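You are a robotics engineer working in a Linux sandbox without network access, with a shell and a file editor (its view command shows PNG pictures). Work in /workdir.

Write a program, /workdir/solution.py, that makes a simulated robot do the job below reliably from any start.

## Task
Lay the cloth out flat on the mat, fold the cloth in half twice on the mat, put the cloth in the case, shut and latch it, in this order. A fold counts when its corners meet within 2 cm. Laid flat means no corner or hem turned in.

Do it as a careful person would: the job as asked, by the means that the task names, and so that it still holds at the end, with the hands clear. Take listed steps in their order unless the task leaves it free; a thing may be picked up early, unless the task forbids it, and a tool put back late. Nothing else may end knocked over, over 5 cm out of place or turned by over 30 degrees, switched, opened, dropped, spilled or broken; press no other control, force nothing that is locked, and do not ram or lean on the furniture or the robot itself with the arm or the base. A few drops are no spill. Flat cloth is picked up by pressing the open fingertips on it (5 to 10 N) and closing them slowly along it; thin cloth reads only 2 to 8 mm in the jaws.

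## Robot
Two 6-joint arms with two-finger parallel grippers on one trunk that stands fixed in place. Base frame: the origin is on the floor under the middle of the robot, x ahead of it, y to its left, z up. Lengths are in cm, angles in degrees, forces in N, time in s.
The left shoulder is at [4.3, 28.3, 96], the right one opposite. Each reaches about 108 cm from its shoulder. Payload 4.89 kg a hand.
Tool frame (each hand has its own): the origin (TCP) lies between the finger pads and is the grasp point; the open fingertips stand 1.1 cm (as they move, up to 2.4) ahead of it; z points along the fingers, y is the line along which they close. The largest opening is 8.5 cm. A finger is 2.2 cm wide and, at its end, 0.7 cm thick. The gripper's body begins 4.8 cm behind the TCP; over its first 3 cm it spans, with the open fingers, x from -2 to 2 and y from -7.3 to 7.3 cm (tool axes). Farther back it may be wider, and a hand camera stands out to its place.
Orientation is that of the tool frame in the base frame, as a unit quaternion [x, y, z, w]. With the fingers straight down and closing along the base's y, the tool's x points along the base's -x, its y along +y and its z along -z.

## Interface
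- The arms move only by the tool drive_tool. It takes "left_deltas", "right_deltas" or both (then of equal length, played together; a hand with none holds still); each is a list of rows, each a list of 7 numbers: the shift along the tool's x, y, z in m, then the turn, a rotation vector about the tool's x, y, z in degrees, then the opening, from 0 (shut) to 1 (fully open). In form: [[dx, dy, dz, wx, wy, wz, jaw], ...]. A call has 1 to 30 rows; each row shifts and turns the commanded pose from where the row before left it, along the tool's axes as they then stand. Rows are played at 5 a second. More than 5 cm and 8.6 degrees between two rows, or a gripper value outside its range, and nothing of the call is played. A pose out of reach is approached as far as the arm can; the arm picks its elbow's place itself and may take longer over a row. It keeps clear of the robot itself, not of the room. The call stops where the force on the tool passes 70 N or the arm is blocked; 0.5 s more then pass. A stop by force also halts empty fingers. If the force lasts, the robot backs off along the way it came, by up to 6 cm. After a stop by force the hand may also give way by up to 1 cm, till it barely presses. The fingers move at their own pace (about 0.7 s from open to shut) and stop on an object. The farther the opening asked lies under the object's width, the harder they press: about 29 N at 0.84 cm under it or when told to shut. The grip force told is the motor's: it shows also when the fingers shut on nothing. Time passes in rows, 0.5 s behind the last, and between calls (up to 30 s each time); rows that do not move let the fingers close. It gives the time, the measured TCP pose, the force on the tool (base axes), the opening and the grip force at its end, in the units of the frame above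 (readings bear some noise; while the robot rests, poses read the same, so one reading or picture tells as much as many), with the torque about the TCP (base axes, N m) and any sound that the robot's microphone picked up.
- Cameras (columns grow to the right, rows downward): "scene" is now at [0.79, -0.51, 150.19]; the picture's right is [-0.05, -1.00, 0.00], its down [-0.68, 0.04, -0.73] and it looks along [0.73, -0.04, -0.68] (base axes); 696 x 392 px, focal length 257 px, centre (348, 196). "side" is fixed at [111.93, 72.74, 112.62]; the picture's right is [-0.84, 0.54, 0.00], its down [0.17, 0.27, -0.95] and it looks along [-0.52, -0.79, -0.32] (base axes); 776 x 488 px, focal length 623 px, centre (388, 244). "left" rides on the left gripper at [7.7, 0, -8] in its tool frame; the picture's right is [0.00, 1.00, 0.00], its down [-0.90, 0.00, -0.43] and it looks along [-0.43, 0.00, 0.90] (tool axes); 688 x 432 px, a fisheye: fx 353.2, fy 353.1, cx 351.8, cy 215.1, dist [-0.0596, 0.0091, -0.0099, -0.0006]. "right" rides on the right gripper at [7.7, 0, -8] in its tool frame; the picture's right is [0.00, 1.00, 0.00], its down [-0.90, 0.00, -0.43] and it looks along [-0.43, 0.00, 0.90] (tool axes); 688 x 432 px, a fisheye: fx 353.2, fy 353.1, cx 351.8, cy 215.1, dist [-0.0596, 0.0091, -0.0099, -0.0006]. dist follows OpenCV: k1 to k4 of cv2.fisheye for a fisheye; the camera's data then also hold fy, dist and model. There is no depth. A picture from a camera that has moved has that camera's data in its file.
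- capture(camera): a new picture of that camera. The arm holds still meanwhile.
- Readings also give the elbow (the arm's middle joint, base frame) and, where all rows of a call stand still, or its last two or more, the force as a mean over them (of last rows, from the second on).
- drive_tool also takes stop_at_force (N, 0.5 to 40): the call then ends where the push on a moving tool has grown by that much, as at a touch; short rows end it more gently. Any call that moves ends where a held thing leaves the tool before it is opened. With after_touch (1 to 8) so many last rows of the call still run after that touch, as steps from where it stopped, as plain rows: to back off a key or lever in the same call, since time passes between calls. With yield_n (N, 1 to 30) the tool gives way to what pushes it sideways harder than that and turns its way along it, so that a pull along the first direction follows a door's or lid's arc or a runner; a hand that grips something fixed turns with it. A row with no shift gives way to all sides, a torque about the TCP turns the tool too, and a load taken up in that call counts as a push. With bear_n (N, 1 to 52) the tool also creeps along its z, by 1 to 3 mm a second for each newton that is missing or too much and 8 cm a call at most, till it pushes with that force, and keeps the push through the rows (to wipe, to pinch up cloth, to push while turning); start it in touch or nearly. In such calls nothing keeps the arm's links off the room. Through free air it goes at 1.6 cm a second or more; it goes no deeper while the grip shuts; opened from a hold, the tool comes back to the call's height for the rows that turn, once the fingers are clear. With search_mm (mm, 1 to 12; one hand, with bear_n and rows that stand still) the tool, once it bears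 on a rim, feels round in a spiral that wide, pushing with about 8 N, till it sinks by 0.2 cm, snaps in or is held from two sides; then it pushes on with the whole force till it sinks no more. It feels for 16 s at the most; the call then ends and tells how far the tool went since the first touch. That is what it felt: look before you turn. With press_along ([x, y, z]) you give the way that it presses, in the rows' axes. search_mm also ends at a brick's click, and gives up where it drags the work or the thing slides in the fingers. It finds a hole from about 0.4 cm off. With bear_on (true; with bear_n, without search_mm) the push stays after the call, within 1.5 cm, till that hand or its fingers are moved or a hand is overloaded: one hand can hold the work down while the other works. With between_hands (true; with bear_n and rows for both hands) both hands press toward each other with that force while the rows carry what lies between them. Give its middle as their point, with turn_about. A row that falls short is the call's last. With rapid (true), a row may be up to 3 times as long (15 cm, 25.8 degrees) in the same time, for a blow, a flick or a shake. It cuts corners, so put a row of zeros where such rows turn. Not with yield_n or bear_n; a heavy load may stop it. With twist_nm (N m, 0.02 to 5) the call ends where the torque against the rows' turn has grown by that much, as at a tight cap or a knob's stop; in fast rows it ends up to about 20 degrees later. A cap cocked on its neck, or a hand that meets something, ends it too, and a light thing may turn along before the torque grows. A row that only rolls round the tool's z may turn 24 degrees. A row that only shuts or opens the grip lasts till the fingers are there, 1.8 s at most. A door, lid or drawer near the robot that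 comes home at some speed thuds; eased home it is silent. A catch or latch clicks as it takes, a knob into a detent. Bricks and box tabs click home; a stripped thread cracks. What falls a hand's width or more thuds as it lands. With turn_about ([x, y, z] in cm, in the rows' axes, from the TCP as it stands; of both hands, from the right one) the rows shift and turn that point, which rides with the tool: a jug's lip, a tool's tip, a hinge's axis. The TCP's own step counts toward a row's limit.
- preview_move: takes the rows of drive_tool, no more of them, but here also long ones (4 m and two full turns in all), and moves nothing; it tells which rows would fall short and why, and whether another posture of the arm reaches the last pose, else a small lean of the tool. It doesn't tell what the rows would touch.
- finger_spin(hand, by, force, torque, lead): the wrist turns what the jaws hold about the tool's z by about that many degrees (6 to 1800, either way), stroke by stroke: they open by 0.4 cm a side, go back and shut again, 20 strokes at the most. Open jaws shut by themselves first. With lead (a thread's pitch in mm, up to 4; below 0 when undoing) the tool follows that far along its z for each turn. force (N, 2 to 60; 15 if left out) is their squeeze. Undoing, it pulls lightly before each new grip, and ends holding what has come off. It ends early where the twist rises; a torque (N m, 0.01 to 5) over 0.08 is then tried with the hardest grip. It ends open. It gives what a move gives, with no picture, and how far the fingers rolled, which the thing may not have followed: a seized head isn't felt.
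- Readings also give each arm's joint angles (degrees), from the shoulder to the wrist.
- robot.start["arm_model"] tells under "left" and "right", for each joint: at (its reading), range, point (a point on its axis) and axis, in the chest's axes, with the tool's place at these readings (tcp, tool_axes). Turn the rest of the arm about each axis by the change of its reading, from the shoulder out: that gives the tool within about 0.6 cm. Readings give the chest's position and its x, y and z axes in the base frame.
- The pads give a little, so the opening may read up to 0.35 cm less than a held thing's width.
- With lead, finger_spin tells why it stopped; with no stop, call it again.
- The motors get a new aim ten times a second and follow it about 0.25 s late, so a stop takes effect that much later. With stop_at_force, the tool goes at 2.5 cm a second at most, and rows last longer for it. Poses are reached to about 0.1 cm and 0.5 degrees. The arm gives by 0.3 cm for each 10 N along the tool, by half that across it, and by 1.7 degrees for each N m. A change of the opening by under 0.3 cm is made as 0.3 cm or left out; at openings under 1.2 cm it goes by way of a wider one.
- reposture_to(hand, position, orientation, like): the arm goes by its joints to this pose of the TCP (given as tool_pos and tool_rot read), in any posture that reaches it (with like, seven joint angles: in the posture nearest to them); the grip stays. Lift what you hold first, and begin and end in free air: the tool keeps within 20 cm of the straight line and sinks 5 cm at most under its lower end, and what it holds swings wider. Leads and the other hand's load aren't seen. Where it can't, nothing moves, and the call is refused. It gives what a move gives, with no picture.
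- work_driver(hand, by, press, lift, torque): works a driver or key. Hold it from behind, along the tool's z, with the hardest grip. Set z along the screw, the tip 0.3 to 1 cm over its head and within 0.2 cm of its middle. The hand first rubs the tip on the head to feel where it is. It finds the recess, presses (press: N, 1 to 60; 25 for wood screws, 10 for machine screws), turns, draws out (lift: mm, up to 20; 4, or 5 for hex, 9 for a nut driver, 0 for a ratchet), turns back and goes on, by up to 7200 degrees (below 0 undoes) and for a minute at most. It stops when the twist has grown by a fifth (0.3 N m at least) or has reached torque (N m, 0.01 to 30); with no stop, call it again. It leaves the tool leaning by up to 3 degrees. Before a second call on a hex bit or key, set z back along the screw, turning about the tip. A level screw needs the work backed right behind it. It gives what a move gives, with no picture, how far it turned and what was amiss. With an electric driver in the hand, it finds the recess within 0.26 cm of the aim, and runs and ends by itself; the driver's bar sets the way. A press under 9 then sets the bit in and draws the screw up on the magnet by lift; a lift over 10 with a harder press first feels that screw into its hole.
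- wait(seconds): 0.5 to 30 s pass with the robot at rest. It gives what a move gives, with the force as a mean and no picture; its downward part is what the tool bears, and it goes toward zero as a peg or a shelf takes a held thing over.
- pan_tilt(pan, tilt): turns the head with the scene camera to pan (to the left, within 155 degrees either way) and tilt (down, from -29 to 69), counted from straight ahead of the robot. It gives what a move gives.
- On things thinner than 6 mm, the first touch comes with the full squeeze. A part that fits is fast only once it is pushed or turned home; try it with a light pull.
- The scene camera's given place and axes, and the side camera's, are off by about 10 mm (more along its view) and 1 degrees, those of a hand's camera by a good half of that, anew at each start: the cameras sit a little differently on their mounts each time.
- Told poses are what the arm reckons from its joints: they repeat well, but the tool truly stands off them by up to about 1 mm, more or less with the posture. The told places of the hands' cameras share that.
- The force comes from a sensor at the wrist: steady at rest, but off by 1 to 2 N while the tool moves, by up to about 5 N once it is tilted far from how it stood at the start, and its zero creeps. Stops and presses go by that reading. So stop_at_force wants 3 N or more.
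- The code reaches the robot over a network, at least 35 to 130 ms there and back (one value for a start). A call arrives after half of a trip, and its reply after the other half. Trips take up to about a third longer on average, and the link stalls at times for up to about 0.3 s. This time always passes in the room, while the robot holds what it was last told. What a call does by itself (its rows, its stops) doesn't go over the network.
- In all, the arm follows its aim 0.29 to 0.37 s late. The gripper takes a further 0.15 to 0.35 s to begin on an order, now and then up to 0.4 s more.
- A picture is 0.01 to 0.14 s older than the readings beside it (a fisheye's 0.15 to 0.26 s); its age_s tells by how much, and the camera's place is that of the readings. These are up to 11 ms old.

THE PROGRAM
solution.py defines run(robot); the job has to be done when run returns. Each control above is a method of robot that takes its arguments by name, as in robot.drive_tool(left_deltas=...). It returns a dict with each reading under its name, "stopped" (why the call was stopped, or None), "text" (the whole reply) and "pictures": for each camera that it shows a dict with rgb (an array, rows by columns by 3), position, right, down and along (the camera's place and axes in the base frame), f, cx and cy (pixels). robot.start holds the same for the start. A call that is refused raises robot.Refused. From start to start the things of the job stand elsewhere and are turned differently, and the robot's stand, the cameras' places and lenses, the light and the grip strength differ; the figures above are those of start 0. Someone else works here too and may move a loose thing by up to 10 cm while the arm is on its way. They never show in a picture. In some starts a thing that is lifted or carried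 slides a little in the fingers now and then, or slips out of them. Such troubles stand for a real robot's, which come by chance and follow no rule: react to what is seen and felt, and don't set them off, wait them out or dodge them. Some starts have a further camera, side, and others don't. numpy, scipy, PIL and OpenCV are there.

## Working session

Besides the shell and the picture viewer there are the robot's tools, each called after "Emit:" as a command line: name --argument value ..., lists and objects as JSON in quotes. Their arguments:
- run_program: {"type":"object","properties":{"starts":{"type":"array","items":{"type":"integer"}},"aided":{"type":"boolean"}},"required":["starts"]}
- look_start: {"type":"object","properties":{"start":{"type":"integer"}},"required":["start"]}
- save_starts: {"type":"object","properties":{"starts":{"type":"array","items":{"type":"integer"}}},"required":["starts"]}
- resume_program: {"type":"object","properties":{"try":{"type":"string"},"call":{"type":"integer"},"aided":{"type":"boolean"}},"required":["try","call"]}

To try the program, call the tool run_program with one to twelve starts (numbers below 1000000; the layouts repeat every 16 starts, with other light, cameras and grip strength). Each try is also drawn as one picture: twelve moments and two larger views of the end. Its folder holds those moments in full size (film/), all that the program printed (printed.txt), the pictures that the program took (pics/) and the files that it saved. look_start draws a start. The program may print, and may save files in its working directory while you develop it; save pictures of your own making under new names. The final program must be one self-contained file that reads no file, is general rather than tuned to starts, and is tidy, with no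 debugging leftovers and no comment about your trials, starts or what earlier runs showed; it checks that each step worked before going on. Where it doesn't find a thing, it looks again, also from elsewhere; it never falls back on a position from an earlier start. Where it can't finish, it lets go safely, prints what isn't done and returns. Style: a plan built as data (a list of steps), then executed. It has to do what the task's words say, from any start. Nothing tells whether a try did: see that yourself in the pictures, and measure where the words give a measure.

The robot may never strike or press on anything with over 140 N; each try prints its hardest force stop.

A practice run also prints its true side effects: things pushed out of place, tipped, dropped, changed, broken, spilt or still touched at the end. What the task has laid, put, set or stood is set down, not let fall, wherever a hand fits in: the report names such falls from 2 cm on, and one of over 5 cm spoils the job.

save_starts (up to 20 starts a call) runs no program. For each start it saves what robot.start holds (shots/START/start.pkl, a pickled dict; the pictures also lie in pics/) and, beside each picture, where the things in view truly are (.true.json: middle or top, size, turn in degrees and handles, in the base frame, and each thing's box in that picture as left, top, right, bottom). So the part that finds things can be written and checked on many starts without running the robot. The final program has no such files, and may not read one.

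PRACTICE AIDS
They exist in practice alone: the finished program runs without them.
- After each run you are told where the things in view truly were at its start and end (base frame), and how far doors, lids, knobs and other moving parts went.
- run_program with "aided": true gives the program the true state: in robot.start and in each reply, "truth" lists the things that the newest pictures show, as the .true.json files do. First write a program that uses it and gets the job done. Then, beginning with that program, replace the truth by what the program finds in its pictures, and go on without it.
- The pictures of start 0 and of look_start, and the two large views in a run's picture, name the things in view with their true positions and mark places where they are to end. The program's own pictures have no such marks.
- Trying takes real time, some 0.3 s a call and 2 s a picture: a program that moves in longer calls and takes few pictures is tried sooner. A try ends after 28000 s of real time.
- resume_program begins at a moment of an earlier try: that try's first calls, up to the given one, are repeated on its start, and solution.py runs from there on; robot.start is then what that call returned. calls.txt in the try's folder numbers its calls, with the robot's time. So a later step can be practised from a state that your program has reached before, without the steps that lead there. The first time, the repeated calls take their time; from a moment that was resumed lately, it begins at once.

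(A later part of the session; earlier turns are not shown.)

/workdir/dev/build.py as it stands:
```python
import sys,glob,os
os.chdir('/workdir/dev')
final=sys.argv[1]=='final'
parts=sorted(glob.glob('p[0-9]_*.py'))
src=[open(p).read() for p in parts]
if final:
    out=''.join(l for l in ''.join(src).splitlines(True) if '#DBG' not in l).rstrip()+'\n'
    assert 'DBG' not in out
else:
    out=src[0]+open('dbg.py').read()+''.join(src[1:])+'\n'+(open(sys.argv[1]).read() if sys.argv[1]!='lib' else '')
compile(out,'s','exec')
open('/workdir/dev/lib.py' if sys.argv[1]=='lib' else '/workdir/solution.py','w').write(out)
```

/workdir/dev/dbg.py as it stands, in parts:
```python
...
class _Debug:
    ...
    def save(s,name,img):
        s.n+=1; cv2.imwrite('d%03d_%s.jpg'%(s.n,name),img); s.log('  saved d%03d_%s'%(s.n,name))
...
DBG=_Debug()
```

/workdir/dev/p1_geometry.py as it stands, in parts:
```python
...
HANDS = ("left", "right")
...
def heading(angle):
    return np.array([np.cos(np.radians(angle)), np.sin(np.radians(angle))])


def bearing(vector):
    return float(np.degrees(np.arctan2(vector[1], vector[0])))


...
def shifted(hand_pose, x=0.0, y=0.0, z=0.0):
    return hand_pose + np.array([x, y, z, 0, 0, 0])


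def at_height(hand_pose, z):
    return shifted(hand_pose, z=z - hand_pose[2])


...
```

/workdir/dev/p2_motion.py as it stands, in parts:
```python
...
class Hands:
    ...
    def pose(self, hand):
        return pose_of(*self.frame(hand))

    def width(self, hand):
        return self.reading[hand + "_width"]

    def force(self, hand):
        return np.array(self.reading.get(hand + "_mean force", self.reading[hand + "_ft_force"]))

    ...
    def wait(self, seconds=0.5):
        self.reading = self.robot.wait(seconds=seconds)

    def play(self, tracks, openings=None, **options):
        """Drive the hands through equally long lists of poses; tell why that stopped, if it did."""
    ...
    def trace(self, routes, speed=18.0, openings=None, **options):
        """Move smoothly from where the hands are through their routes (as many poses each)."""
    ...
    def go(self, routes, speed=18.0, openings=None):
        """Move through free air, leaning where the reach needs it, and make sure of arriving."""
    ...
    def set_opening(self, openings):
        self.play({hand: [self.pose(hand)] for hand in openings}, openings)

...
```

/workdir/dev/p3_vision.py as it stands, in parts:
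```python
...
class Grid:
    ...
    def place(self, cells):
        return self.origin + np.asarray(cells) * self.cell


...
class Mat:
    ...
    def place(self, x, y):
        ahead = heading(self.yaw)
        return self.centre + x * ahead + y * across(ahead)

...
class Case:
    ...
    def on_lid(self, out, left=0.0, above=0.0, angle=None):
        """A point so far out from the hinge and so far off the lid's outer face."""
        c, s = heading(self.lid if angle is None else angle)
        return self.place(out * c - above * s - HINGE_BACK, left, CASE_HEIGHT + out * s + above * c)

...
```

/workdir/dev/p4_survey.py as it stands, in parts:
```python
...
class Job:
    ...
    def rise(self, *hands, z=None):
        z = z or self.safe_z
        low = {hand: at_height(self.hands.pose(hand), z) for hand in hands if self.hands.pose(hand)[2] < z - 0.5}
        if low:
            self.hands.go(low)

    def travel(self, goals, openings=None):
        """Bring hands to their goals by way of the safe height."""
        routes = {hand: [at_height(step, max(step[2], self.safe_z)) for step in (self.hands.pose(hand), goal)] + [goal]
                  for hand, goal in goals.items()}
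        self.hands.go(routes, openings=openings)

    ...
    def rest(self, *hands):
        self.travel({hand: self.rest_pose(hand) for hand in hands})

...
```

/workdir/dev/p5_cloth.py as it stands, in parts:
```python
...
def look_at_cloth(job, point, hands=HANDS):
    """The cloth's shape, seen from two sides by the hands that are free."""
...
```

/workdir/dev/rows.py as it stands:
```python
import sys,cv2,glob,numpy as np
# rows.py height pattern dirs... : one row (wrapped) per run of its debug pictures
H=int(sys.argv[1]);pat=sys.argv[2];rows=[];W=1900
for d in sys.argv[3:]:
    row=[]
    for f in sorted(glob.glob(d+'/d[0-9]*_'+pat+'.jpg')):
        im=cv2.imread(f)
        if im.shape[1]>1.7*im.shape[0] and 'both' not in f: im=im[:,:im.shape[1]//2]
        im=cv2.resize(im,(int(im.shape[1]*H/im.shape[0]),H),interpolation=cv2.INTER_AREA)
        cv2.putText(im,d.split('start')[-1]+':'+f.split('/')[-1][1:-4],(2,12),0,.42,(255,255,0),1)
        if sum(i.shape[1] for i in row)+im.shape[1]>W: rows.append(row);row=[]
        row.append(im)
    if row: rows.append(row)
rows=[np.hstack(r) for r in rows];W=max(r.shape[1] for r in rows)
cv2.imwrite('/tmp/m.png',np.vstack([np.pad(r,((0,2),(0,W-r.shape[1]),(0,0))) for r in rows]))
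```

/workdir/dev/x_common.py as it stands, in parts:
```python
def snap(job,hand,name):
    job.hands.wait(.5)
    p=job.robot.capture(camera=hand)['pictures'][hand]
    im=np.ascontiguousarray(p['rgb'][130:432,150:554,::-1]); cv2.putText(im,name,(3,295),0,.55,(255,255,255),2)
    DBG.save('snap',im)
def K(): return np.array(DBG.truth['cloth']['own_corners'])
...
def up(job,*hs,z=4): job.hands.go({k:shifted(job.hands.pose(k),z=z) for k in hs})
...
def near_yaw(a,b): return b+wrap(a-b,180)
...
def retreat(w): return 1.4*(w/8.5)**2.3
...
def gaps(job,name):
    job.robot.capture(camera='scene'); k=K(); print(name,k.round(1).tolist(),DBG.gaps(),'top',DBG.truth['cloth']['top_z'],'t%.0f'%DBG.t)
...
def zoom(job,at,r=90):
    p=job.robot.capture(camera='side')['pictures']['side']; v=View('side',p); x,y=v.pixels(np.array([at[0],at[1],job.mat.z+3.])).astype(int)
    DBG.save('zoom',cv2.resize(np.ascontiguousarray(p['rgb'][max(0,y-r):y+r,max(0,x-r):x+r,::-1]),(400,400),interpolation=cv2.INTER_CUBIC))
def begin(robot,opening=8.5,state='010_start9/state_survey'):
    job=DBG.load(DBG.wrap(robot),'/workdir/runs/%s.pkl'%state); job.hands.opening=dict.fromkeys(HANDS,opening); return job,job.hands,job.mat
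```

Emit:
resume_program --try "024_start9" --call 432 --aided true

```text
start 9: the program ran to its end; ended at 788 s after 29 calls; force stops 0; side effects: none; picture: runs/028_start9/film.png
truly, at the start (base frame, cm): cloth middle [74.1, 30.3, 75.8], its own corners [[79.9, 36.4, 74.1], [78.1, 28.0, 74.1], [64.4, 23.9, 74.1], [77.8, 30.4, 77.0]], 24% lying open; mat top [81.0, 0.0, 74.2], turned -90.0 degrees; case top [87.2, -32.0, 74.4], turned 165.0 degrees; case lid middle [83.7, -44.7, 88.7], turned to 112.0 degrees (shut 0.0, open 112.0); case middle [87.3, -31.6, 76.9], turned 165.0 degrees; case latch middle [90.2, -21.1, 78.4], turned to 75.0 degrees (shut 0.0, open 75.0)
truly, at the end (base frame, cm): cloth middle [79.9, 5.2, 74.8], its own corners [[84.5, 13.5, 75.2], [86.3, -1.6, 75.7], [85.3, 13.5, 74.3], [85.7, 13.0, 74.8]], 31% lying open; mat top [81.0, 0.0, 74.2], turned -90.0 degrees; case top [87.2, -32.0, 74.4], turned 165.0 degrees; case latch middle [90.2, -21.1, 78.4], turned to 75.0 degrees (shut 0.0, open 75.0); case lid middle [83.7, -44.7, 88.7], turned to 112.0 degrees (shut 0.0, open 112.0)
truly, parts that move: case lid turns from 0 (shut) to 112 (open) degrees: 112 at the start, 112 to 112 on the way, 112 at the end; case latch turns from 0 (shut) to 75 (open) degrees: 75 at the start, 75 to 75 on the way, 75 at the end
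0 [[85.7, -13.7, 74.9], [84.3, -11.7, 74.3], [85.4, 13.1, 74.3], [85.7, 12.9, 75.0]] d01,12,23,30,02,13=[ 2.5 24.8  0.8 26.6 26.8 24.6] open 0.50 top 75.6 t0
gp [ 79.2 -11.2] [ 79.2 -14.6] 12 1 -> 0.16 0.16
pinched [[84.7, -13.1, 76.4], [84.3, -11.7, 74.3], [85.4, 13.1, 74.3], [85.6, 12.9, 75.2]] d01,12,23,30,02,13=[ 2.6 24.8  0.9 26.  26.3 24.7] open 0.50 top 76.4 t768
a [[85.0, -6.2, 84.9], [84.2, -11.7, 74.3], [85.4, 13.1, 74.3], [85.6, 12.9, 75.2]] d01,12,23,30,02,13=[12.  24.8  0.9 21.4 22.  24.7] open 0.46 top 85.0 t772
b [[84.5, 8.7, 80.1], [85.9, -2.8, 76.1], [85.4, 13.1, 74.3], [85.6, 12.9, 75.2]] d01,12,23,30,02,13=[12.3 16.   0.9  6.5  7.3 15.7] open 0.36 top 82.0 t775
c [[84.4, 13.5, 75.2], [86.3, -1.5, 75.7], [85.3, 13.5, 74.3], [85.7, 13.0, 74.8]] d01,12,23,30,02,13=[15.1 15.1  0.8  1.4  1.3 14.5] open 0.31 top 77.8 t777
free [[84.5, 13.5, 75.2], [86.3, -1.6, 75.7], [85.3, 13.5, 74.3], [85.7, 13.0, 74.8]] d01,12,23,30,02,13=[15.2 15.2  0.8  1.4  1.2 14.6] open 0.31 top 77.6 t781
```

```bash
cd /workdir/runs; python3 ../dev/rows.py 380 '*' 028_start9
```

```text
(no output)
```

View /tmp/m.png

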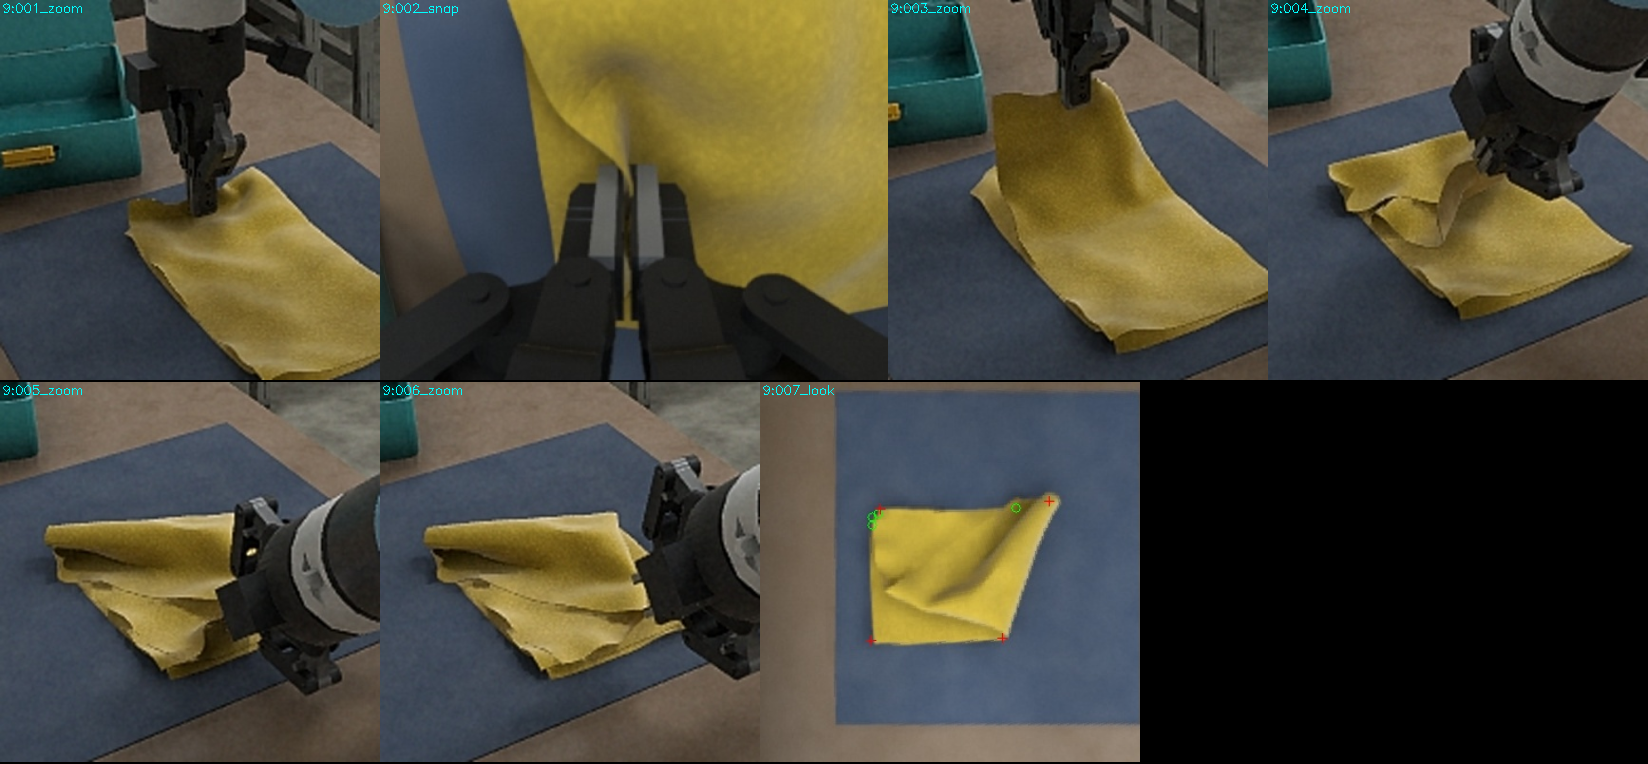

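```bash
cd /workdir/dev; cat >> x_common.py <<'EOF'
def scoop(job,hand,edge,u,inside,outside=.7,force=14,step=.22,rate=.3,yaw0=0,extra=0.,most=8):
    """u points from the edge into the cloth; the inner finger stays put"""
    h=job.hands; edge=np.array(edge,float); u=np.array(u,float); width=inside+outside; yaw=near_yaw(bearing(u)+90,yaw0)
    def at(w,z):
        tilt=min(most,np.degrees(step/(w+.7))+extra); t=np.radians(tilt)
        return pose(edge+u*(inside-w/2+retreat(w)*t),z-retreat(w)+(w/2+.7)*t,yaw,-u*-tilt)
    h.go({hand:[at_height(h.pose(hand),max(h.pose(hand)[2],job.mat.z+5)),at(width,job.mat.z+5),at(width,job.mat.z+.7)]},openings={hand:width})
    h.play({hand:[h.pose(hand)]*7},bear_n=force); z0=h.pose(hand)[2]-at(width,0)[2]
    print('  landed z0 %.2f'%z0,'torque',h.reading[hand+'_ft_torque'],h.force(hand))
    ws=np.linspace(width,0,int(width/rate)+1)[1:]
    tr=[at(w,z0) for w in ws]
    h.play({hand:tr+tr[-1:]*2},{hand:[*ws,0,0]},bear_n=force)
    w=h.width(hand); h.trace({hand:[shifted(h.pose(hand),z=1.)]},6); print('scoop',inside,'->',w,h.width(hand))
def page(job,hand,X,y0,y1,show=True):
    h=job.hands; s=np.sign(y1-y0); L=abs(y1-y0)
    def follow(steps,v=7): h.go({hand:[pose((X,y0+(y1-y0)*f),job.mat.z+z,0,(0,-s*l)) for f,z,l in steps]},v)
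    follow([(.05,5,0),(.27,9,10)]); show and zoom(job,(X,y0+.3*(y1-y0))); gaps(job,'a')
    follow([(.54,9,25),(.76,6.5,40),(.94,3.5,48),(1,1.6,50)]); show and zoom(job,(X,y0+.8*(y1-y0))); gaps(job,'c')
    h.set_opening({hand:1.6}); follow([(1.17,2.5,50),(1.2,6,50)],6); zoom(job,(X,y0+.8*(y1-y0))); gaps(job,'free')
EOF
cat x_common.py - > e25.py <<'EOF'
def run(robot):
    job,h,m=begin(robot)
    try:
        gaps(job,'0'); X=79.2
        job.rest('right'); job.travel({'left':pose((X,-12),m.z+8,0)})
        scoop(job,'left',(X,-13.7),(0,1),3.); zoom(job,(X,-12)); snap(job,'left',''); gaps(job,'pinched')
        page(job,'left',X,-10.7,10.7)
        job.rise(*HANDS); look_at_cloth(job,K()[:,:2].mean(0)-(6,6))
    except Trouble as e: print(e)
EOF
python3 build.py e25.py
```

```text
(no output)
```

Emit:
resume_program --try "024_start9" --call 432 --aided true

```text
start 9: the program ran to its end; ended at 787 s after 26 calls; force stops 0; side effects: none; picture: runs/029_start9/film.png
truly, at the start (base frame, cm): cloth middle [74.1, 30.3, 75.8], its own corners [[79.9, 36.4, 74.1], [78.1, 28.0, 74.1], [64.4, 23.9, 74.1], [77.8, 30.4, 77.0]], 24% lying open; mat top [81.0, 0.0, 74.2], turned -90.0 degrees; case top [87.2, -32.0, 74.4], turned 165.0 degrees; case lid middle [83.7, -44.7, 88.7], turned to 112.0 degrees (shut 0.0, open 112.0); case middle [87.3, -31.6, 76.9], turned 165.0 degrees; case latch middle [90.2, -21.1, 78.4], turned to 75.0 degrees (shut 0.0, open 75.0)
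truly, at the end (base frame, cm): cloth middle [79.3, 6.5, 75.1], its own corners [[83.6, 13.5, 76.1], [79.6, 3.2, 76.5], [85.4, 13.4, 74.3], [86.0, 12.3, 75.0]], 26% lying open; mat top [81.0, 0.0, 74.2], turned -90.0 degrees; case top [87.2, -32.0, 74.4], turned 165.0 degrees; case latch middle [90.2, -21.1, 78.4], turned to 75.0 degrees (shut 0.0, open 75.0)
truly, parts that move: case lid turns from 0 (shut) to 112 (open) degrees: 112 at the start, 112 to 112 on the way, 112 at the end; case latch turns from 0 (shut) to 75 (open) degrees: 75 at the start, 75 to 75 on the way, 75 at the end
0 [[85.7, -13.7, 74.9], [84.3, -11.7, 74.3], [85.4, 13.1, 74.3], [85.7, 12.9, 75.0]] d01,12,23,30,02,13=[ 2.5 24.8  0.8 26.6 26.8 24.6] open 0.50 top 75.6 t0
  landed z0 74.17 torque [0.32, 0.09, 0.04] [-2.68  1.24 11.05]
scoop 3.0 -> 0.24 0.24
pinched [[83.6, -12.4, 76.8], [83.6, -10.8, 74.3], [85.4, 13.1, 74.3], [86.0, 12.2, 75.2]] d01,12,23,30,02,13=[ 3.  24.   1.4 24.8 25.7 23.1] open 0.46 top 78.5 t768
a [[83.7, -2.8, 85.0], [80.8, -7.2, 76.2], [85.4, 13.1, 74.3], [86.0, 12.2, 75.2]] d01,12,23,30,02,13=[10.3 20.9  1.4 18.1 19.2 20.1] open 0.38 top 86.3 t772
c [[84.3, 12.0, 75.9], [79.7, 3.3, 76.7], [85.4, 13.4, 74.3], [86.0, 12.3, 75.0]] d01,12,23,30,02,13=[ 9.9 11.8  1.4  1.9  2.4 11.1] open 0.25 top 79.0 t776
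free [[83.6, 13.5, 76.1], [79.6, 3.2, 76.5], [85.4, 13.4, 74.3], [86.0, 12.3, 75.0]] d01,12,23,30,02,13=[11.1 11.9  1.4  2.9  2.5 11.2] open 0.26 top 79.1 t780
```

```bash
cd /workdir/runs; python3 ../dev/rows.py 380 '*' 029_start9
```

```text
(no output)
```

View /tmp/m.png

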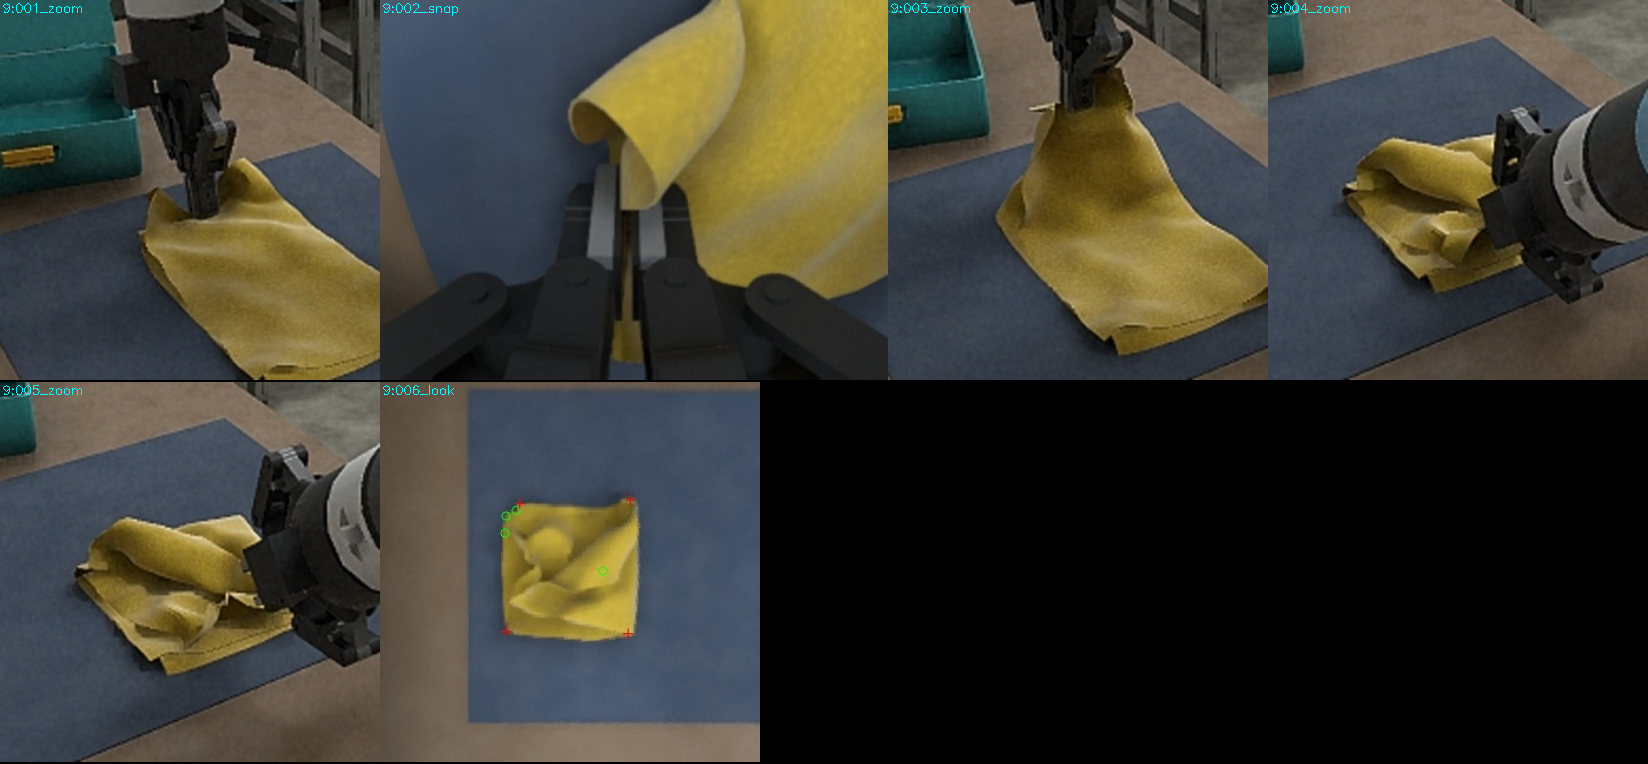

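```bash
cd /workdir/dev; sed -i "s/    h.play({hand:\[h.pose(hand)\]\*7},bear_n=force); z0/    print('  free torque',h.reading[hand+'_ft_torque'],h.force(hand)); h.play({hand:[h.pose(hand)]*7},bear_n=force); z0/; s/step=.22/step=.45/; s/most=8):/most=12):/" x_common.py
cat x_common.py - > e25.py <<'EOF'
def run(robot):
    job,h,m=begin(robot)
    try:
        gaps(job,'0'); X=79.2
        job.rest('right'); job.travel({'left':pose((X,-12),m.z+8,0)})
        scoop(job,'left',(X,-13.7),(0,1),3.); zoom(job,(X,-12)); snap(job,'left',''); gaps(job,'pinched')
        page(job,'left',X,-10.7,10.7)
        job.rise(*HANDS); look_at_cloth(job,K()[:,:2].mean(0)-(6,6))
    except Trouble as e: print(e)
EOF
python3 build.py e25.py
```

```text
(no output)
```

Emit:
resume_program --try "024_start9" --call 432 --aided true

```text
start 9: the program ran to its end; ended at 786 s after 26 calls; force stops 0; side effects: none; picture: runs/030_start9/film.png
truly, at the start (base frame, cm): cloth middle [74.1, 30.3, 75.8], its own corners [[79.9, 36.4, 74.1], [78.1, 28.0, 74.1], [64.4, 23.9, 74.1], [77.8, 30.4, 77.0]], 24% lying open; mat top [81.0, 0.0, 74.2], turned -90.0 degrees; case top [87.2, -32.0, 74.4], turned 165.0 degrees; case lid middle [83.7, -44.7, 88.7], turned to 112.0 degrees (shut 0.0, open 112.0); case middle [87.3, -31.6, 76.9], turned 165.0 degrees; case latch middle [90.2, -21.1, 78.4], turned to 75.0 degrees (shut 0.0, open 75.0)
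truly, at the end (base frame, cm): cloth middle [79.4, 6.3, 74.7], its own corners [[85.4, 11.7, 75.6], [82.9, 8.5, 75.7], [85.4, 13.1, 74.3], [85.6, 13.1, 75.3]], 28% lying open; mat top [81.0, 0.0, 74.2], turned -90.0 degrees; case top [87.2, -32.0, 74.4], turned 165.0 degrees; case latch middle [90.2, -21.1, 78.4], turned to 75.0 degrees (shut 0.0, open 75.0)
truly, parts that move: case lid turns from 0 (shut) to 112 (open) degrees: 112 at the start, 112 to 112 on the way, 112 at the end; case latch turns from 0 (shut) to 75 (open) degrees: 75 at the start, 75 to 75 on the way, 75 at the end
0 [[85.7, -13.7, 74.9], [84.3, -11.7, 74.3], [85.4, 13.1, 74.3], [85.7, 12.9, 75.0]] d01,12,23,30,02,13=[ 2.5 24.8  0.8 26.6 26.8 24.6] open 0.50 top 75.6 t0
  free torque [0.01, -0.05, -0.01] [-0.3 -0.1 -0.1]
  landed z0 74.07 torque [-0.07, 0.07, -0.06] [-3.57  0.31 10.48]
scoop 3.0 -> 3.44 0.32
pinched [[85.5, -13.1, 74.8], [84.2, -11.4, 74.3], [85.4, 13.1, 74.3], [85.6, 12.9, 75.0]] d01,12,23,30,02,13=[ 2.2 24.5  0.8 26.  26.2 24.4] open 0.49 top 75.8 t766
a [[85.7, -6.1, 82.8], [82.1, -6.5, 79.7], [85.4, 13.1, 74.3], [85.6, 13.0, 75.0]] d01,12,23,30,02,13=[ 4.8 20.6  0.7 20.6 21.  20.4] open 0.40 top 83.8 t770
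c [[85.4, 11.6, 75.5], [82.9, 8.6, 75.9], [85.4, 13.1, 74.3], [85.7, 13.1, 75.3]] d01,12,23,30,02,13=[3.9 5.4 1.  1.5 1.9 5.3] open 0.28 top 77.6 t774
free [[85.4, 11.7, 75.6], [82.9, 8.5, 75.7], [85.4, 13.1, 74.3], [85.6, 13.1, 75.3]] d01,12,23,30,02,13=[4.1 5.4 1.  1.4 1.9 5.3] open 0.28 top 76.6 t778
```

```bash
cd /workdir/runs; python3 ../dev/rows.py 380 '*' 030_start9
```

```text
(no output)
```

View /tmp/m.png

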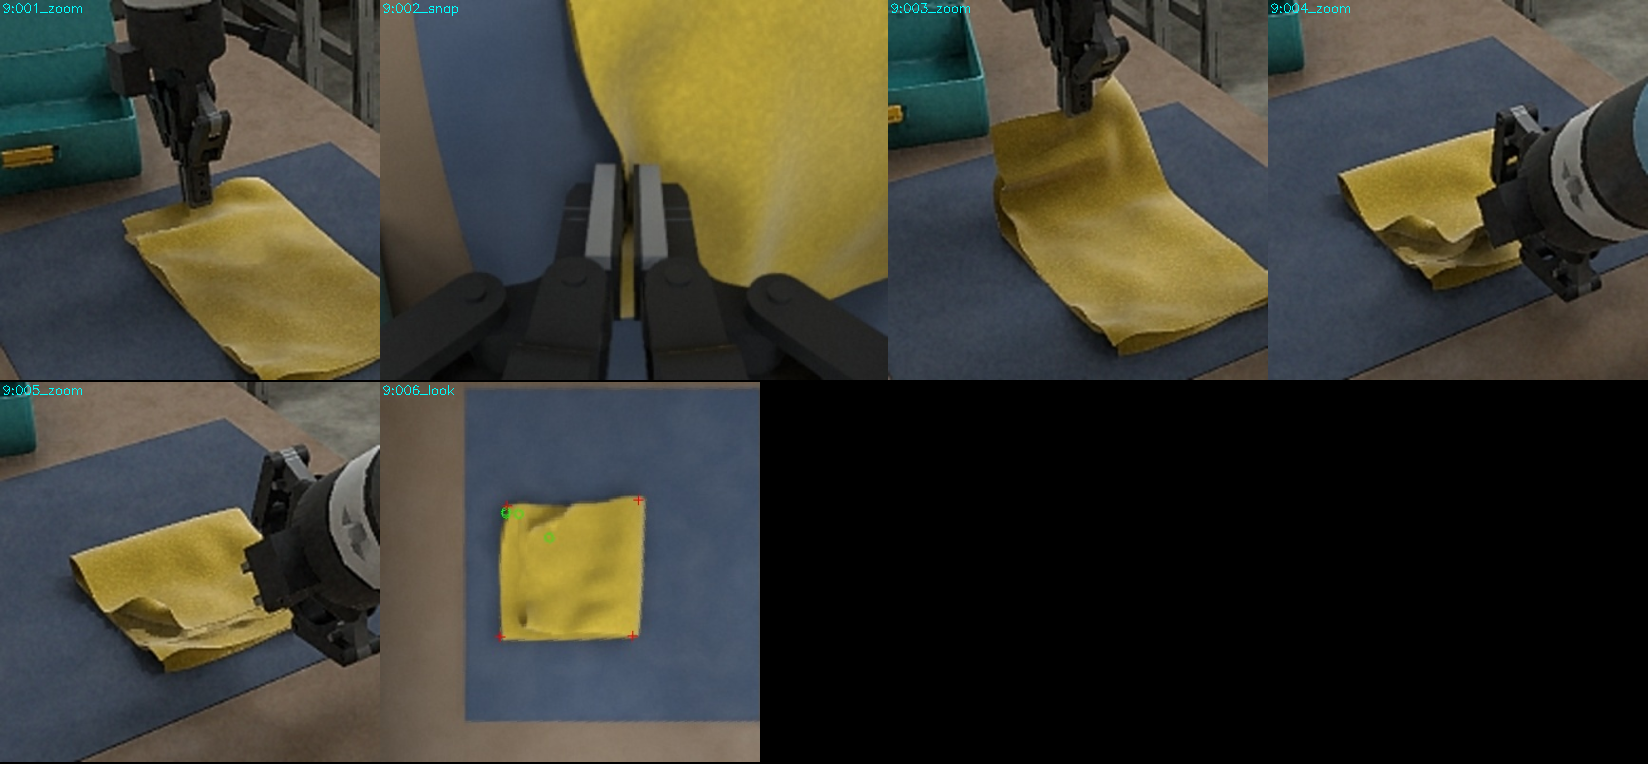

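```bash
cd /workdir/runs; grep drive 030_start9/log.txt | cut -c1-130 | head -12; grep -n -i -m3 "short\|stall\|block" 030_start9/log.txt | cut -c1-400; head -c 1500 030_start9/calls.txt | tail -c 600; sed -n 433,445p 030_start9/calls.txt | cut -c1-300
```

```text
[48 755s]   drive  l [ 73.9  13.2 112.1   0.1   0.1   0.2] w8.53 F[-0.4  0.  -0.6] | r [ 51.9 -36.1 109.2   0.    0.2  -0.1] w8.53
[49 759s]   drive  l [ 79.1 -12.1  82.2   0.1   2.5  -1.8] w8.53 F[-0.3  0.6 -0.3] | r [ 51.9 -36.  109.2   0.    0.2  -0.1] w8.53
[50 761s]   drive  l [ 79.2 -12.5  74.9  -0.1   4.8   2.2] w3.72 F[-0.3 -0.1 -0.1] | r [ 51.9 -36.  109.2   0.    0.2  -0.1] w8.53
[51 763s]   drive {'bear_n': 14} l [ 79.3 -12.6  74.1  -0.2   4.7   1.8] w3.76 F[-3.6  0.3 10.5] | r [ 51.9 -36.  109.2   0.    0.
[52 765s]   drive {'bear_n': 14} l [ 79.2 -12.6  74.2  -0.2   0.7   5. ] w3.44 F[-3.6 -4.5 12.9] | r [ 51.9 -36.  109.2   0.    0.
[53 766s]   drive  l [ 79.2 -12.1  74.8  -0.1   0.8   6.1] w0.32 F[0.  1.8 7.7] | r [ 51.9 -36.  109.2   0.    0.2  -0.1] w8.53 F[
[58 770s]   drive  l [ 79.2  -5.1  82.7   0.1  -0.4 -10. ] w0.16 F[-1.3 -0.5 -0.5] | r [ 51.9 -36.  109.2   0.    0.2  -0.1] w8.53
[61 774s]   drive  l [ 79.3  10.7  75.8  -0.1   0.2 -50.1] w0.16 F[-0.6 -0.2  0. ] | r [ 51.9 -36.  109.2   0.    0.2  -0.1] w8.53
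[64 776s]   drive  l [ 79.3  10.7  75.8  -0.1   0.1 -50.1] w1.56 F[-0.6 -0.3  0.1] | r [ 51.9 -36.  109.2   0.    0.2  -0.1] w8.53
[65 778s]   drive  l [ 79.2  15.   80.2  -0.1   0.2 -50.1] w1.56 F[-0.9 -0.4 -0.9] | r [ 51.9 -36.  109.2   0.    0.1  -0.1] w8.53
[68 781s]   drive  l [ 79.2  14.9 103.2  -0.1   0.2 -50.1] w1.56 F[-0.4 -0.2 -0.6] | r [ 51.9 -36.  109.2   0.    0.1  -0.1] w8.53
[69 784s]   drive  l [ 73.5  18.5 112.1   0.3  -0.5   0.1] w8.53 F[-0.4  0.6 -0.3] | r [ 73.5  -7.4 112.2  -0.    0.    0.1] w8.53
5:[52 765s]   drive {'bear_n': 14} l [ 79.2 -12.6  74.2  -0.2   0.7   5. ] w3.44 F[-3.6 -4.5 12.9] | r [ 51.9 -36.  109.2   0.    0.2  -0.1] w8.53 F[ 0.1  1.1 -0.3]  ['left hand out of reach, approached as far as the arm can: row 1 (row 1: joint 3 at its end (1 is at the shoulder); short by 0.0 cm and 1.0 degrees)']
apture
51 89.9 s drive_tool
52 90.9 s wait
53 91.0 s capture
54 91.1 s capture
55 95.8 s drive_tool
56 99.4 s drive_tool
57 100.5 s wait
58 100.5 s capture
59 102.3 s drive_tool
60 104.2 s drive_tool
61 106.9 s drive_tool
62 108.0 s drive_tool
63 114.2 s drive_tool
64 115.8 s wait
65 121.8 s drive_tool
66 125.9 s drive_tool
67 127.0 s wait
68 127.1 s capture
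69 129.2 s drive_tool
70 130.3 s wait
71 130.4 s capture
72 135.0 s drive_tool
73 136.1 s wait
74 136.2 s capture
75 137.9 s drive_tool
76 139.7 s drive_tool
77 142.5 s drive_tool
78 143.6 s drive_tool
79 148.5 s drive_tool
80 150.0 s wait433 752.3 s capture
434 755.2 s drive_tool
435 759.2 s drive_tool
436 761.0 s drive_tool
437 763.1 s drive_tool
438 764.7 s drive_tool
439 766.3 s drive_tool
440 766.4 s capture
441 767.5 s wait
442 767.6 s capture
443 767.6 s capture
444 770.4 s drive_tool
445 770.5 s capture
```

```bash
cd /workdir/dev; cat x_common.py - > e26.py <<'EOF'
def scoop2(job,hand,edge,u,inside,outside=.7,force=12,step=.45,rate=.3,yaw0=0,extra=0.,most=12):
    h=job.hands; edge=np.array(edge,float); u=np.array(u,float); width=inside+outside; yaw=near_yaw(bearing(u)+90,yaw0)
    def at(w,z):
        tilt=min(most,np.degrees(step/(w+.7))+extra); t=np.radians(tilt)
        return pose(edge+u*(inside-w/2+retreat(w)*t),z-retreat(w)+(w/2+.7)*t,yaw,-u*-tilt)
    h.go({hand:[at_height(h.pose(hand),max(h.pose(hand)[2],job.mat.z+5)),at(width,job.mat.z+5),at(width,job.mat.z+.7)]},openings={hand:width})
    h.play({hand:[h.pose(hand)]*7},bear_n=force); z0=h.pose(hand)[2]-at(width,0)[2]
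    print('  landed z0 %.2f'%z0,'torque',h.reading[hand+'_ft_torque'],h.force(hand))
    ws=np.linspace(width,0,int(width/rate)+1)[1:]
    for part in np.array_split(ws,3):
        tr=[at(w,z0) for w in part]
        h.play({hand:tr+tr[-1:]},{hand:[*part,part[-1]]},bear_n=force)
        print('   w',part[-1].round(2),h.width(hand),h.reading[hand+'_ft_torque'],h.force(hand)); snap(job,hand,'%.1f'%h.width(hand))
    h.trace({hand:[shifted(h.pose(hand),z=3.)]},6); print('scoop',inside,'->',h.width(hand)); zoom(job,edge,60); gaps(job,'')
    h.trace({hand:[shifted(h.pose(hand),*(-u*inside*.6),z=-2.3)]},6); h.set_opening({hand:2.}); h.go({hand:[shifted(h.pose(hand),*(-u*2),z=.5),shifted(h.pose(hand),*(-u*2),z=4)]}); zoom(job,edge,60); gaps(job,'undone')
def run(robot):
    job,h,m=begin(robot)
    try:
        gaps(job,'0'); X=79.2
        job.travel({'left':pose((X,12),m.z+8,0),'right':pose((X,-12),m.z+8,0)})
        scoop2(job,'left',(X,13.2),(0,-1),3.)
        scoop2(job,'right',(X,-13.7),(0,1),2.,extra=3,most=16)
    except Trouble as e: print(e)
EOF
python3 build.py e26.py
```

```text
(no output)
```

Emit:
resume_program --try "024_start9" --call 432 --aided true

```text
start 9: the program ran to its end; ended at 794 s after 40 calls; force stops 0; side effects: none; picture: runs/031_start9/film.png
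truly, at the start (base frame, cm): cloth middle [74.1, 30.3, 75.8], its own corners [[79.9, 36.4, 74.1], [78.1, 28.0, 74.1], [64.4, 23.9, 74.1], [77.8, 30.4, 77.0]], 24% lying open; mat top [81.0, 0.0, 74.2], turned -90.0 degrees; case top [87.2, -32.0, 74.4], turned 165.0 degrees; case lid middle [83.7, -44.7, 88.7], turned to 112.0 degrees (shut 0.0, open 112.0); case middle [87.3, -31.6, 76.9], turned 165.0 degrees; case latch middle [90.2, -21.1, 78.4], turned to 75.0 degrees (shut 0.0, open 75.0)
truly, at the end (base frame, cm): cloth middle [79.5, 0.6, 74.6], its own corners [[85.9, -13.1, 74.7], [84.6, -10.7, 74.3], [84.4, 12.5, 74.4], [85.0, 13.0, 74.8]], 49% lying open; mat top [81.0, 0.0, 74.2], turned -90.0 degrees; case top [87.2, -32.0, 74.4], turned 165.0 degrees; case latch middle [90.2, -21.1, 78.4], turned to 75.0 degrees (shut 0.0, open 75.0); case middle [87.3, -31.6, 76.9], turned 165.0 degrees; case lid middle [83.7, -44.7, 88.7], turned to 112.0 degrees (shut 0.0, open 112.0)
truly, parts that move: case lid turns from 0 (shut) to 112 (open) degrees: 112 at the start, 112 to 112 on the way, 112 at the end; case latch turns from 0 (shut) to 75 (open) degrees: 75 at the start, 75 to 75 on the way, 75 at the end
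0 [[85.7, -13.7, 74.9], [84.3, -11.7, 74.3], [85.4, 13.1, 74.3], [85.7, 12.9, 75.0]] d01,12,23,30,02,13=[ 2.5 24.8  0.8 26.6 26.8 24.6] open 0.50 top 75.6 t0
  landed z0 74.14 torque [0.26, 0.01, 0.0] [-1.47  1.7   8.71]
   w 2.47 2.6 [0.39, -0.03, -0.03] [-1.6  9.9 10.9]
   w 1.23 1.28 [0.26, -0.04, 0.02] [-5.1  8.1 10.3]
   w 0.0 0.28 [0.14, -0.01, -0.04] [-1.6  6.8 11.3]
scoop 3.0 -> 0.28
 [[85.7, -13.5, 75.1], [84.3, -11.7, 74.3], [83.6, 9.8, 78.9], [83.9, 10.5, 78.9]] d01,12,23,30,02,13=[ 2.4 22.   0.8 24.4 23.7 22.7] open 0.43 top 80.5 t770
undone [[86.1, -12.1, 74.7], [84.5, -10.8, 74.3], [84.2, 13.0, 74.3], [84.8, 13.9, 74.6]] d01,12,23,30,02,13=[ 2.1 23.8  1.1 26.  25.2 24.7] open 0.48 top 76.0 t774
  landed z0 74.14 torque [-0.24, 0.17, 0.02] [-1.99 -2.3   9.32]
   w 1.8 1.84 [-0.19, 0.22, 0.08] [ 1.2 -9.7 10.6]
   w 0.9 0.84 [0.09, 0.19, 0.09] [-0.1 -2.8  8.8]
   w 0.0 0.32 [0.01, 0.34, 0.06] [-3.1 -7.6 11. ]
scoop 2.0 -> 0.16
 [[85.9, -12.6, 74.7], [84.5, -10.6, 74.3], [84.2, 13.0, 74.3], [84.9, 13.6, 74.6]] d01,12,23,30,02,13=[ 2.5 23.6  1.  26.2 25.7 24.2] open 0.47 top 77.3 t788
undone [[85.9, -13.1, 74.7], [84.6, -10.7, 74.3], [84.4, 12.5, 74.4], [85.0, 13.0, 74.8]] d01,12,23,30,02,13=[ 2.8 23.2  0.9 26.1 25.6 23.7] open 0.49 top 76.1 t794
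```

```bash
cd /workdir/runs; python3 ../dev/rows.py 300 '*' 031_start9
```

```text
(no output)
```

View /tmp/m.png

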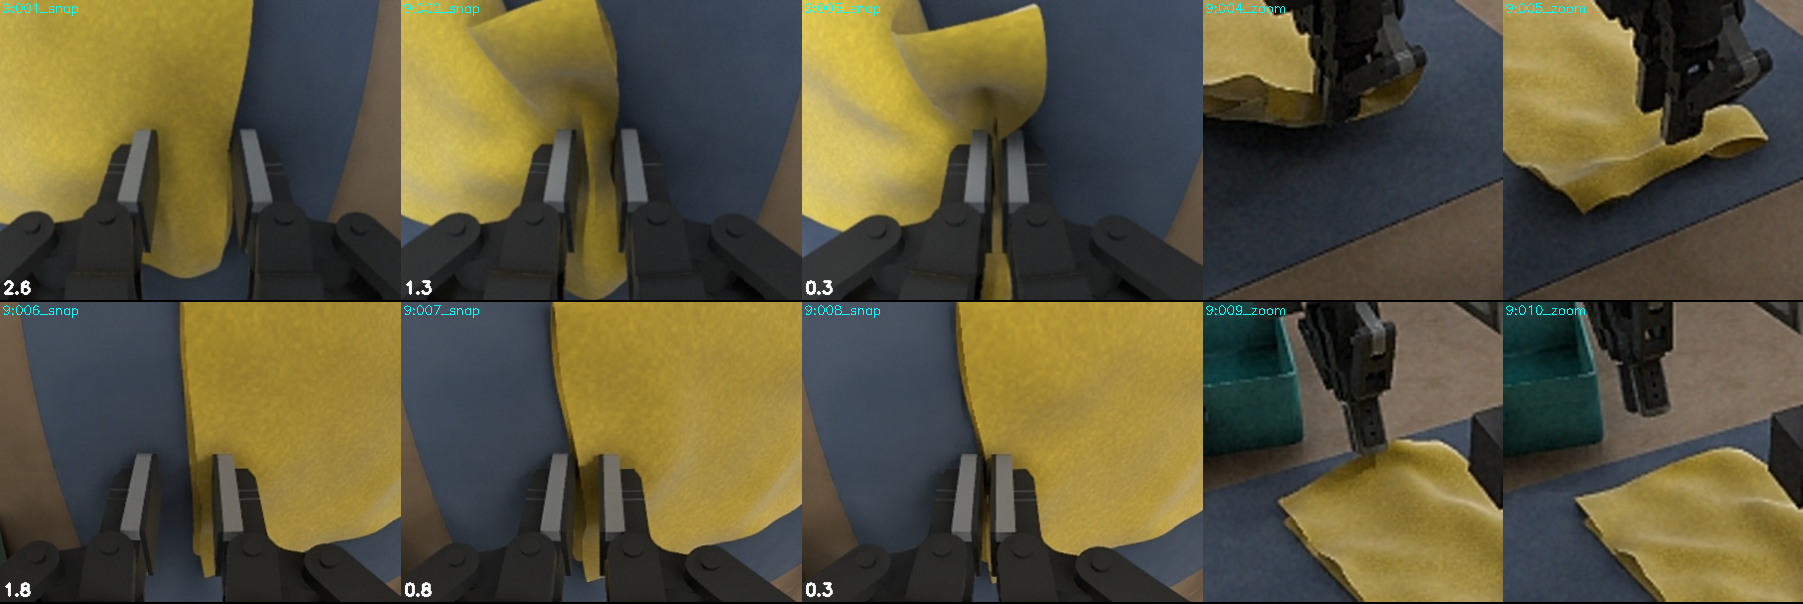

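```bash
cd /workdir/dev; tail -1 ../runs/030_start9/calls.txt; cat x_common.py - > e27.py <<'EOF'
def photo(job,cam,name=''):
    job.hands.wait(.5); DBG.save('photo',np.ascontiguousarray(job.robot.capture(camera=cam)['pictures'][cam]['rgb'][:,:,::-1]))
def parts(job,name):
    job.robot.capture(camera='scene'); job.robot.capture(camera='side'); t=DBG.truth; print(name,'lid',t['case lid']['now'],'latch',t['case latch']['now'],t['case']['centre'],t['case']['yaw'],t['case']['tilt'],'F',job.hands.force('right'))
def run(robot):
    job,h,m=begin(robot); c=job.case; print(c)
    try:
        s=look_at_cloth(job,np.array([76.,6])); mid=s.contour[np.abs(s.contour[:,0]-79.2)<1.5]; y0=mid[:,1].min(); print(y0)
        job.rest('left'); job.travel({'right':pose((79.2,y0),m.z+8,0)})
        scoop(job,'right',(79.2,y0),(0,1),3.2,step=.8,most=15,force=12); zoom(job,(79,2)); gaps(job,'pinched')
        h.go({'right':[pose((79.2,y0+4),m.z+6,0),pose((79.2,y0+8),m.z+13,0),pose((79.2,y0+8),m.z+22,0)]},7); zoom(job,(79,6),130); gaps(job,'hang')
        yaw=near_yaw(c.yaw+90,0)
        def P(f,z,l=0): return pose(c.place(f),c.z+z,yaw,-l*heading(c.yaw))
        h.go({'right':[P(0,22),P(-4,18)]},10); zoom(job,c.centre,120); gaps(job,'over')
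        h.go({'right':[P(-5,12),P(-3.5,9),P(1,5,10),P(3.5,2.2,18)]},6); zoom(job,c.centre); gaps(job,'in')
        h.set_opening({'right':2}); h.go({'right':[P(5,6,15),P(5,10,0),P(3,30,0)]},8,{'right':2}); zoom(job,c.centre); gaps(job,'free')
        h.set_opening({'right':8.5}); photo(job,'right')
        job.travel({'right':pose(c.place(16),c.z+8,c.yaw-180,-25*heading(c.yaw))}); photo(job,'right')
        h.set_opening({'right':0})
        def L(a): q=c.on_lid(16.5,0,1.2,a); return pose(q,q[2],yaw)
        job.travel({'right':L(120)})
        for a in (100,85,70,45):
            h.go({'right':[L(a+10),L(a)]},6); parts(job,a)
        up(job,'right',z=12); parts(job,'off'); zoom(job,c.centre)
    except Trouble as e: print(e)
EOF
python3 build.py e27.py
```

```text
458 785.6 s capture
```

Emit:
resume_program --try "030_start9" --call 458 --aided true

```text
start 9: the program ran to its end; ended at 853 s after 49 calls; force stops 0; side effects: none; picture: runs/032_start9/film.png
truly, at the start (base frame, cm): cloth middle [74.1, 30.3, 75.8], its own corners [[79.9, 36.4, 74.1], [78.1, 28.0, 74.1], [64.4, 23.9, 74.1], [77.8, 30.4, 77.0]], 24% lying open; mat top [81.0, 0.0, 74.2], turned -90.0 degrees; case top [87.2, -32.0, 74.4], turned 165.0 degrees; case lid middle [83.7, -44.7, 88.7], turned to 112.0 degrees (shut 0.0, open 112.0); case middle [87.3, -31.6, 76.9], turned 165.0 degrees; case latch middle [90.2, -21.1, 78.4], turned to 75.0 degrees (shut 0.0, open 75.0)
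truly, at the end (base frame, cm): cloth middle [87.7, -32.1, 76.0], its own corners [[92.1, -34.2, 74.5], [89.3, -29.6, 75.2], [88.5, -39.9, 77.1], [92.0, -37.3, 74.5]], 21% lying open; mat top [81.0, 0.0, 74.2], turned -90.0 degrees; case top [87.2, -32.0, 74.4], turned 165.0 degrees; case lid middle [87.2, -31.9, 80.0], turned to -0.0 degrees (shut 0.0, open 112.0); case latch middle [90.2, -21.1, 78.4], turned to 75.0 degrees (shut 0.0, open 75.0); case middle [87.3, -31.6, 76.9], turned 165.0 degrees
truly, parts that move: case lid turns from 0 (shut) to 112 (open) degrees: 112 at the start, -0 to 112 on the way, -0 at the end; case latch turns from 0 (shut) to 75 (open) degrees: 75 at the start, 75 to 75 on the way, 75 at the end
Case(centre=array([ 87.33, -32.31]), yaw=np.float64(74.21755344470255), z=np.float64(74.04001999974001), lid=112.0)
-0.6738034077052504
  free torque [-0.02, 0.16, 0.03] [1.2 0.  0.2]
  landed z0 74.11 torque [-0.24, 0.11, -0.02] [-2.04 -2.8   9.03]
scoop 3.2 -> 0.88 0.84
pinched [[85.5, 12.2, 75.7], [83.2, 8.5, 75.8], [85.4, 13.1, 74.2], [85.6, 13.3, 74.7]] d01,12,23,30,02,13=[4.4 5.3 0.6 1.5 1.8 5.5] open 0.25 top 77.0 t802
hang [[85.3, 7.1, 86.3], [83.4, 9.8, 90.3], [83.1, 4.6, 83.1], [83.7, 5.2, 83.3]] d01,12,23,30,02,13=[5.2 8.9 0.9 3.9 4.6 8.4] open 0.09 top 98.3 t807
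over [[91.5, -37.8, 82.0], [90.5, -34.8, 86.1], [88.7, -39.8, 79.0], [89.5, -39.3, 79.2]] d01,12,23,30,02,13=[5.2 8.9 1.  3.8 4.6 8.3] open 0.09 top 94.4 t813
in [[92.1, -34.2, 74.5], [89.3, -29.6, 75.0], [89.2, -40.1, 77.2], [91.9, -37.4, 74.6]] d01,12,23,30,02,13=[ 5.4 10.7  4.6  3.2  7.1  8.2] open 0.19 top 79.5 t818
free [[92.1, -34.2, 74.5], [89.3, -29.6, 75.2], [88.5, -39.9, 77.1], [92.0, -37.3, 74.5]] d01,12,23,30,02,13=[ 5.4 10.5  5.1  3.1  7.2  8.2] open 0.21 top 79.9 t824
100 lid 98.5 latch 75.0 [87.3, -31.6, 76.9] 165.0 0 F [-0.3  0.5 -0.4]
85 lid 84.9 latch 75.0 [87.3, -31.6, 76.9] 165.0 0 F [-0.8  0.2 -0.5]
70 lid -0.0 latch 75.0 [87.3, -31.6, 76.9] 165.0 0 F [-0.3  0.4 -0.2]
45 lid -0.0 latch 75.0 [87.3, -31.6, 76.9] 165.0 0 F [-0.9  0.6 -0.3]
off lid -0.0 latch 75.0 [87.3, -31.6, 76.9] 165.0 0 F [-0.8  0.8 -0.8]
```

```bash
cd /workdir/runs; python3 ../dev/rows.py 380 '*' 032_start9
```

```text
(no output)
```

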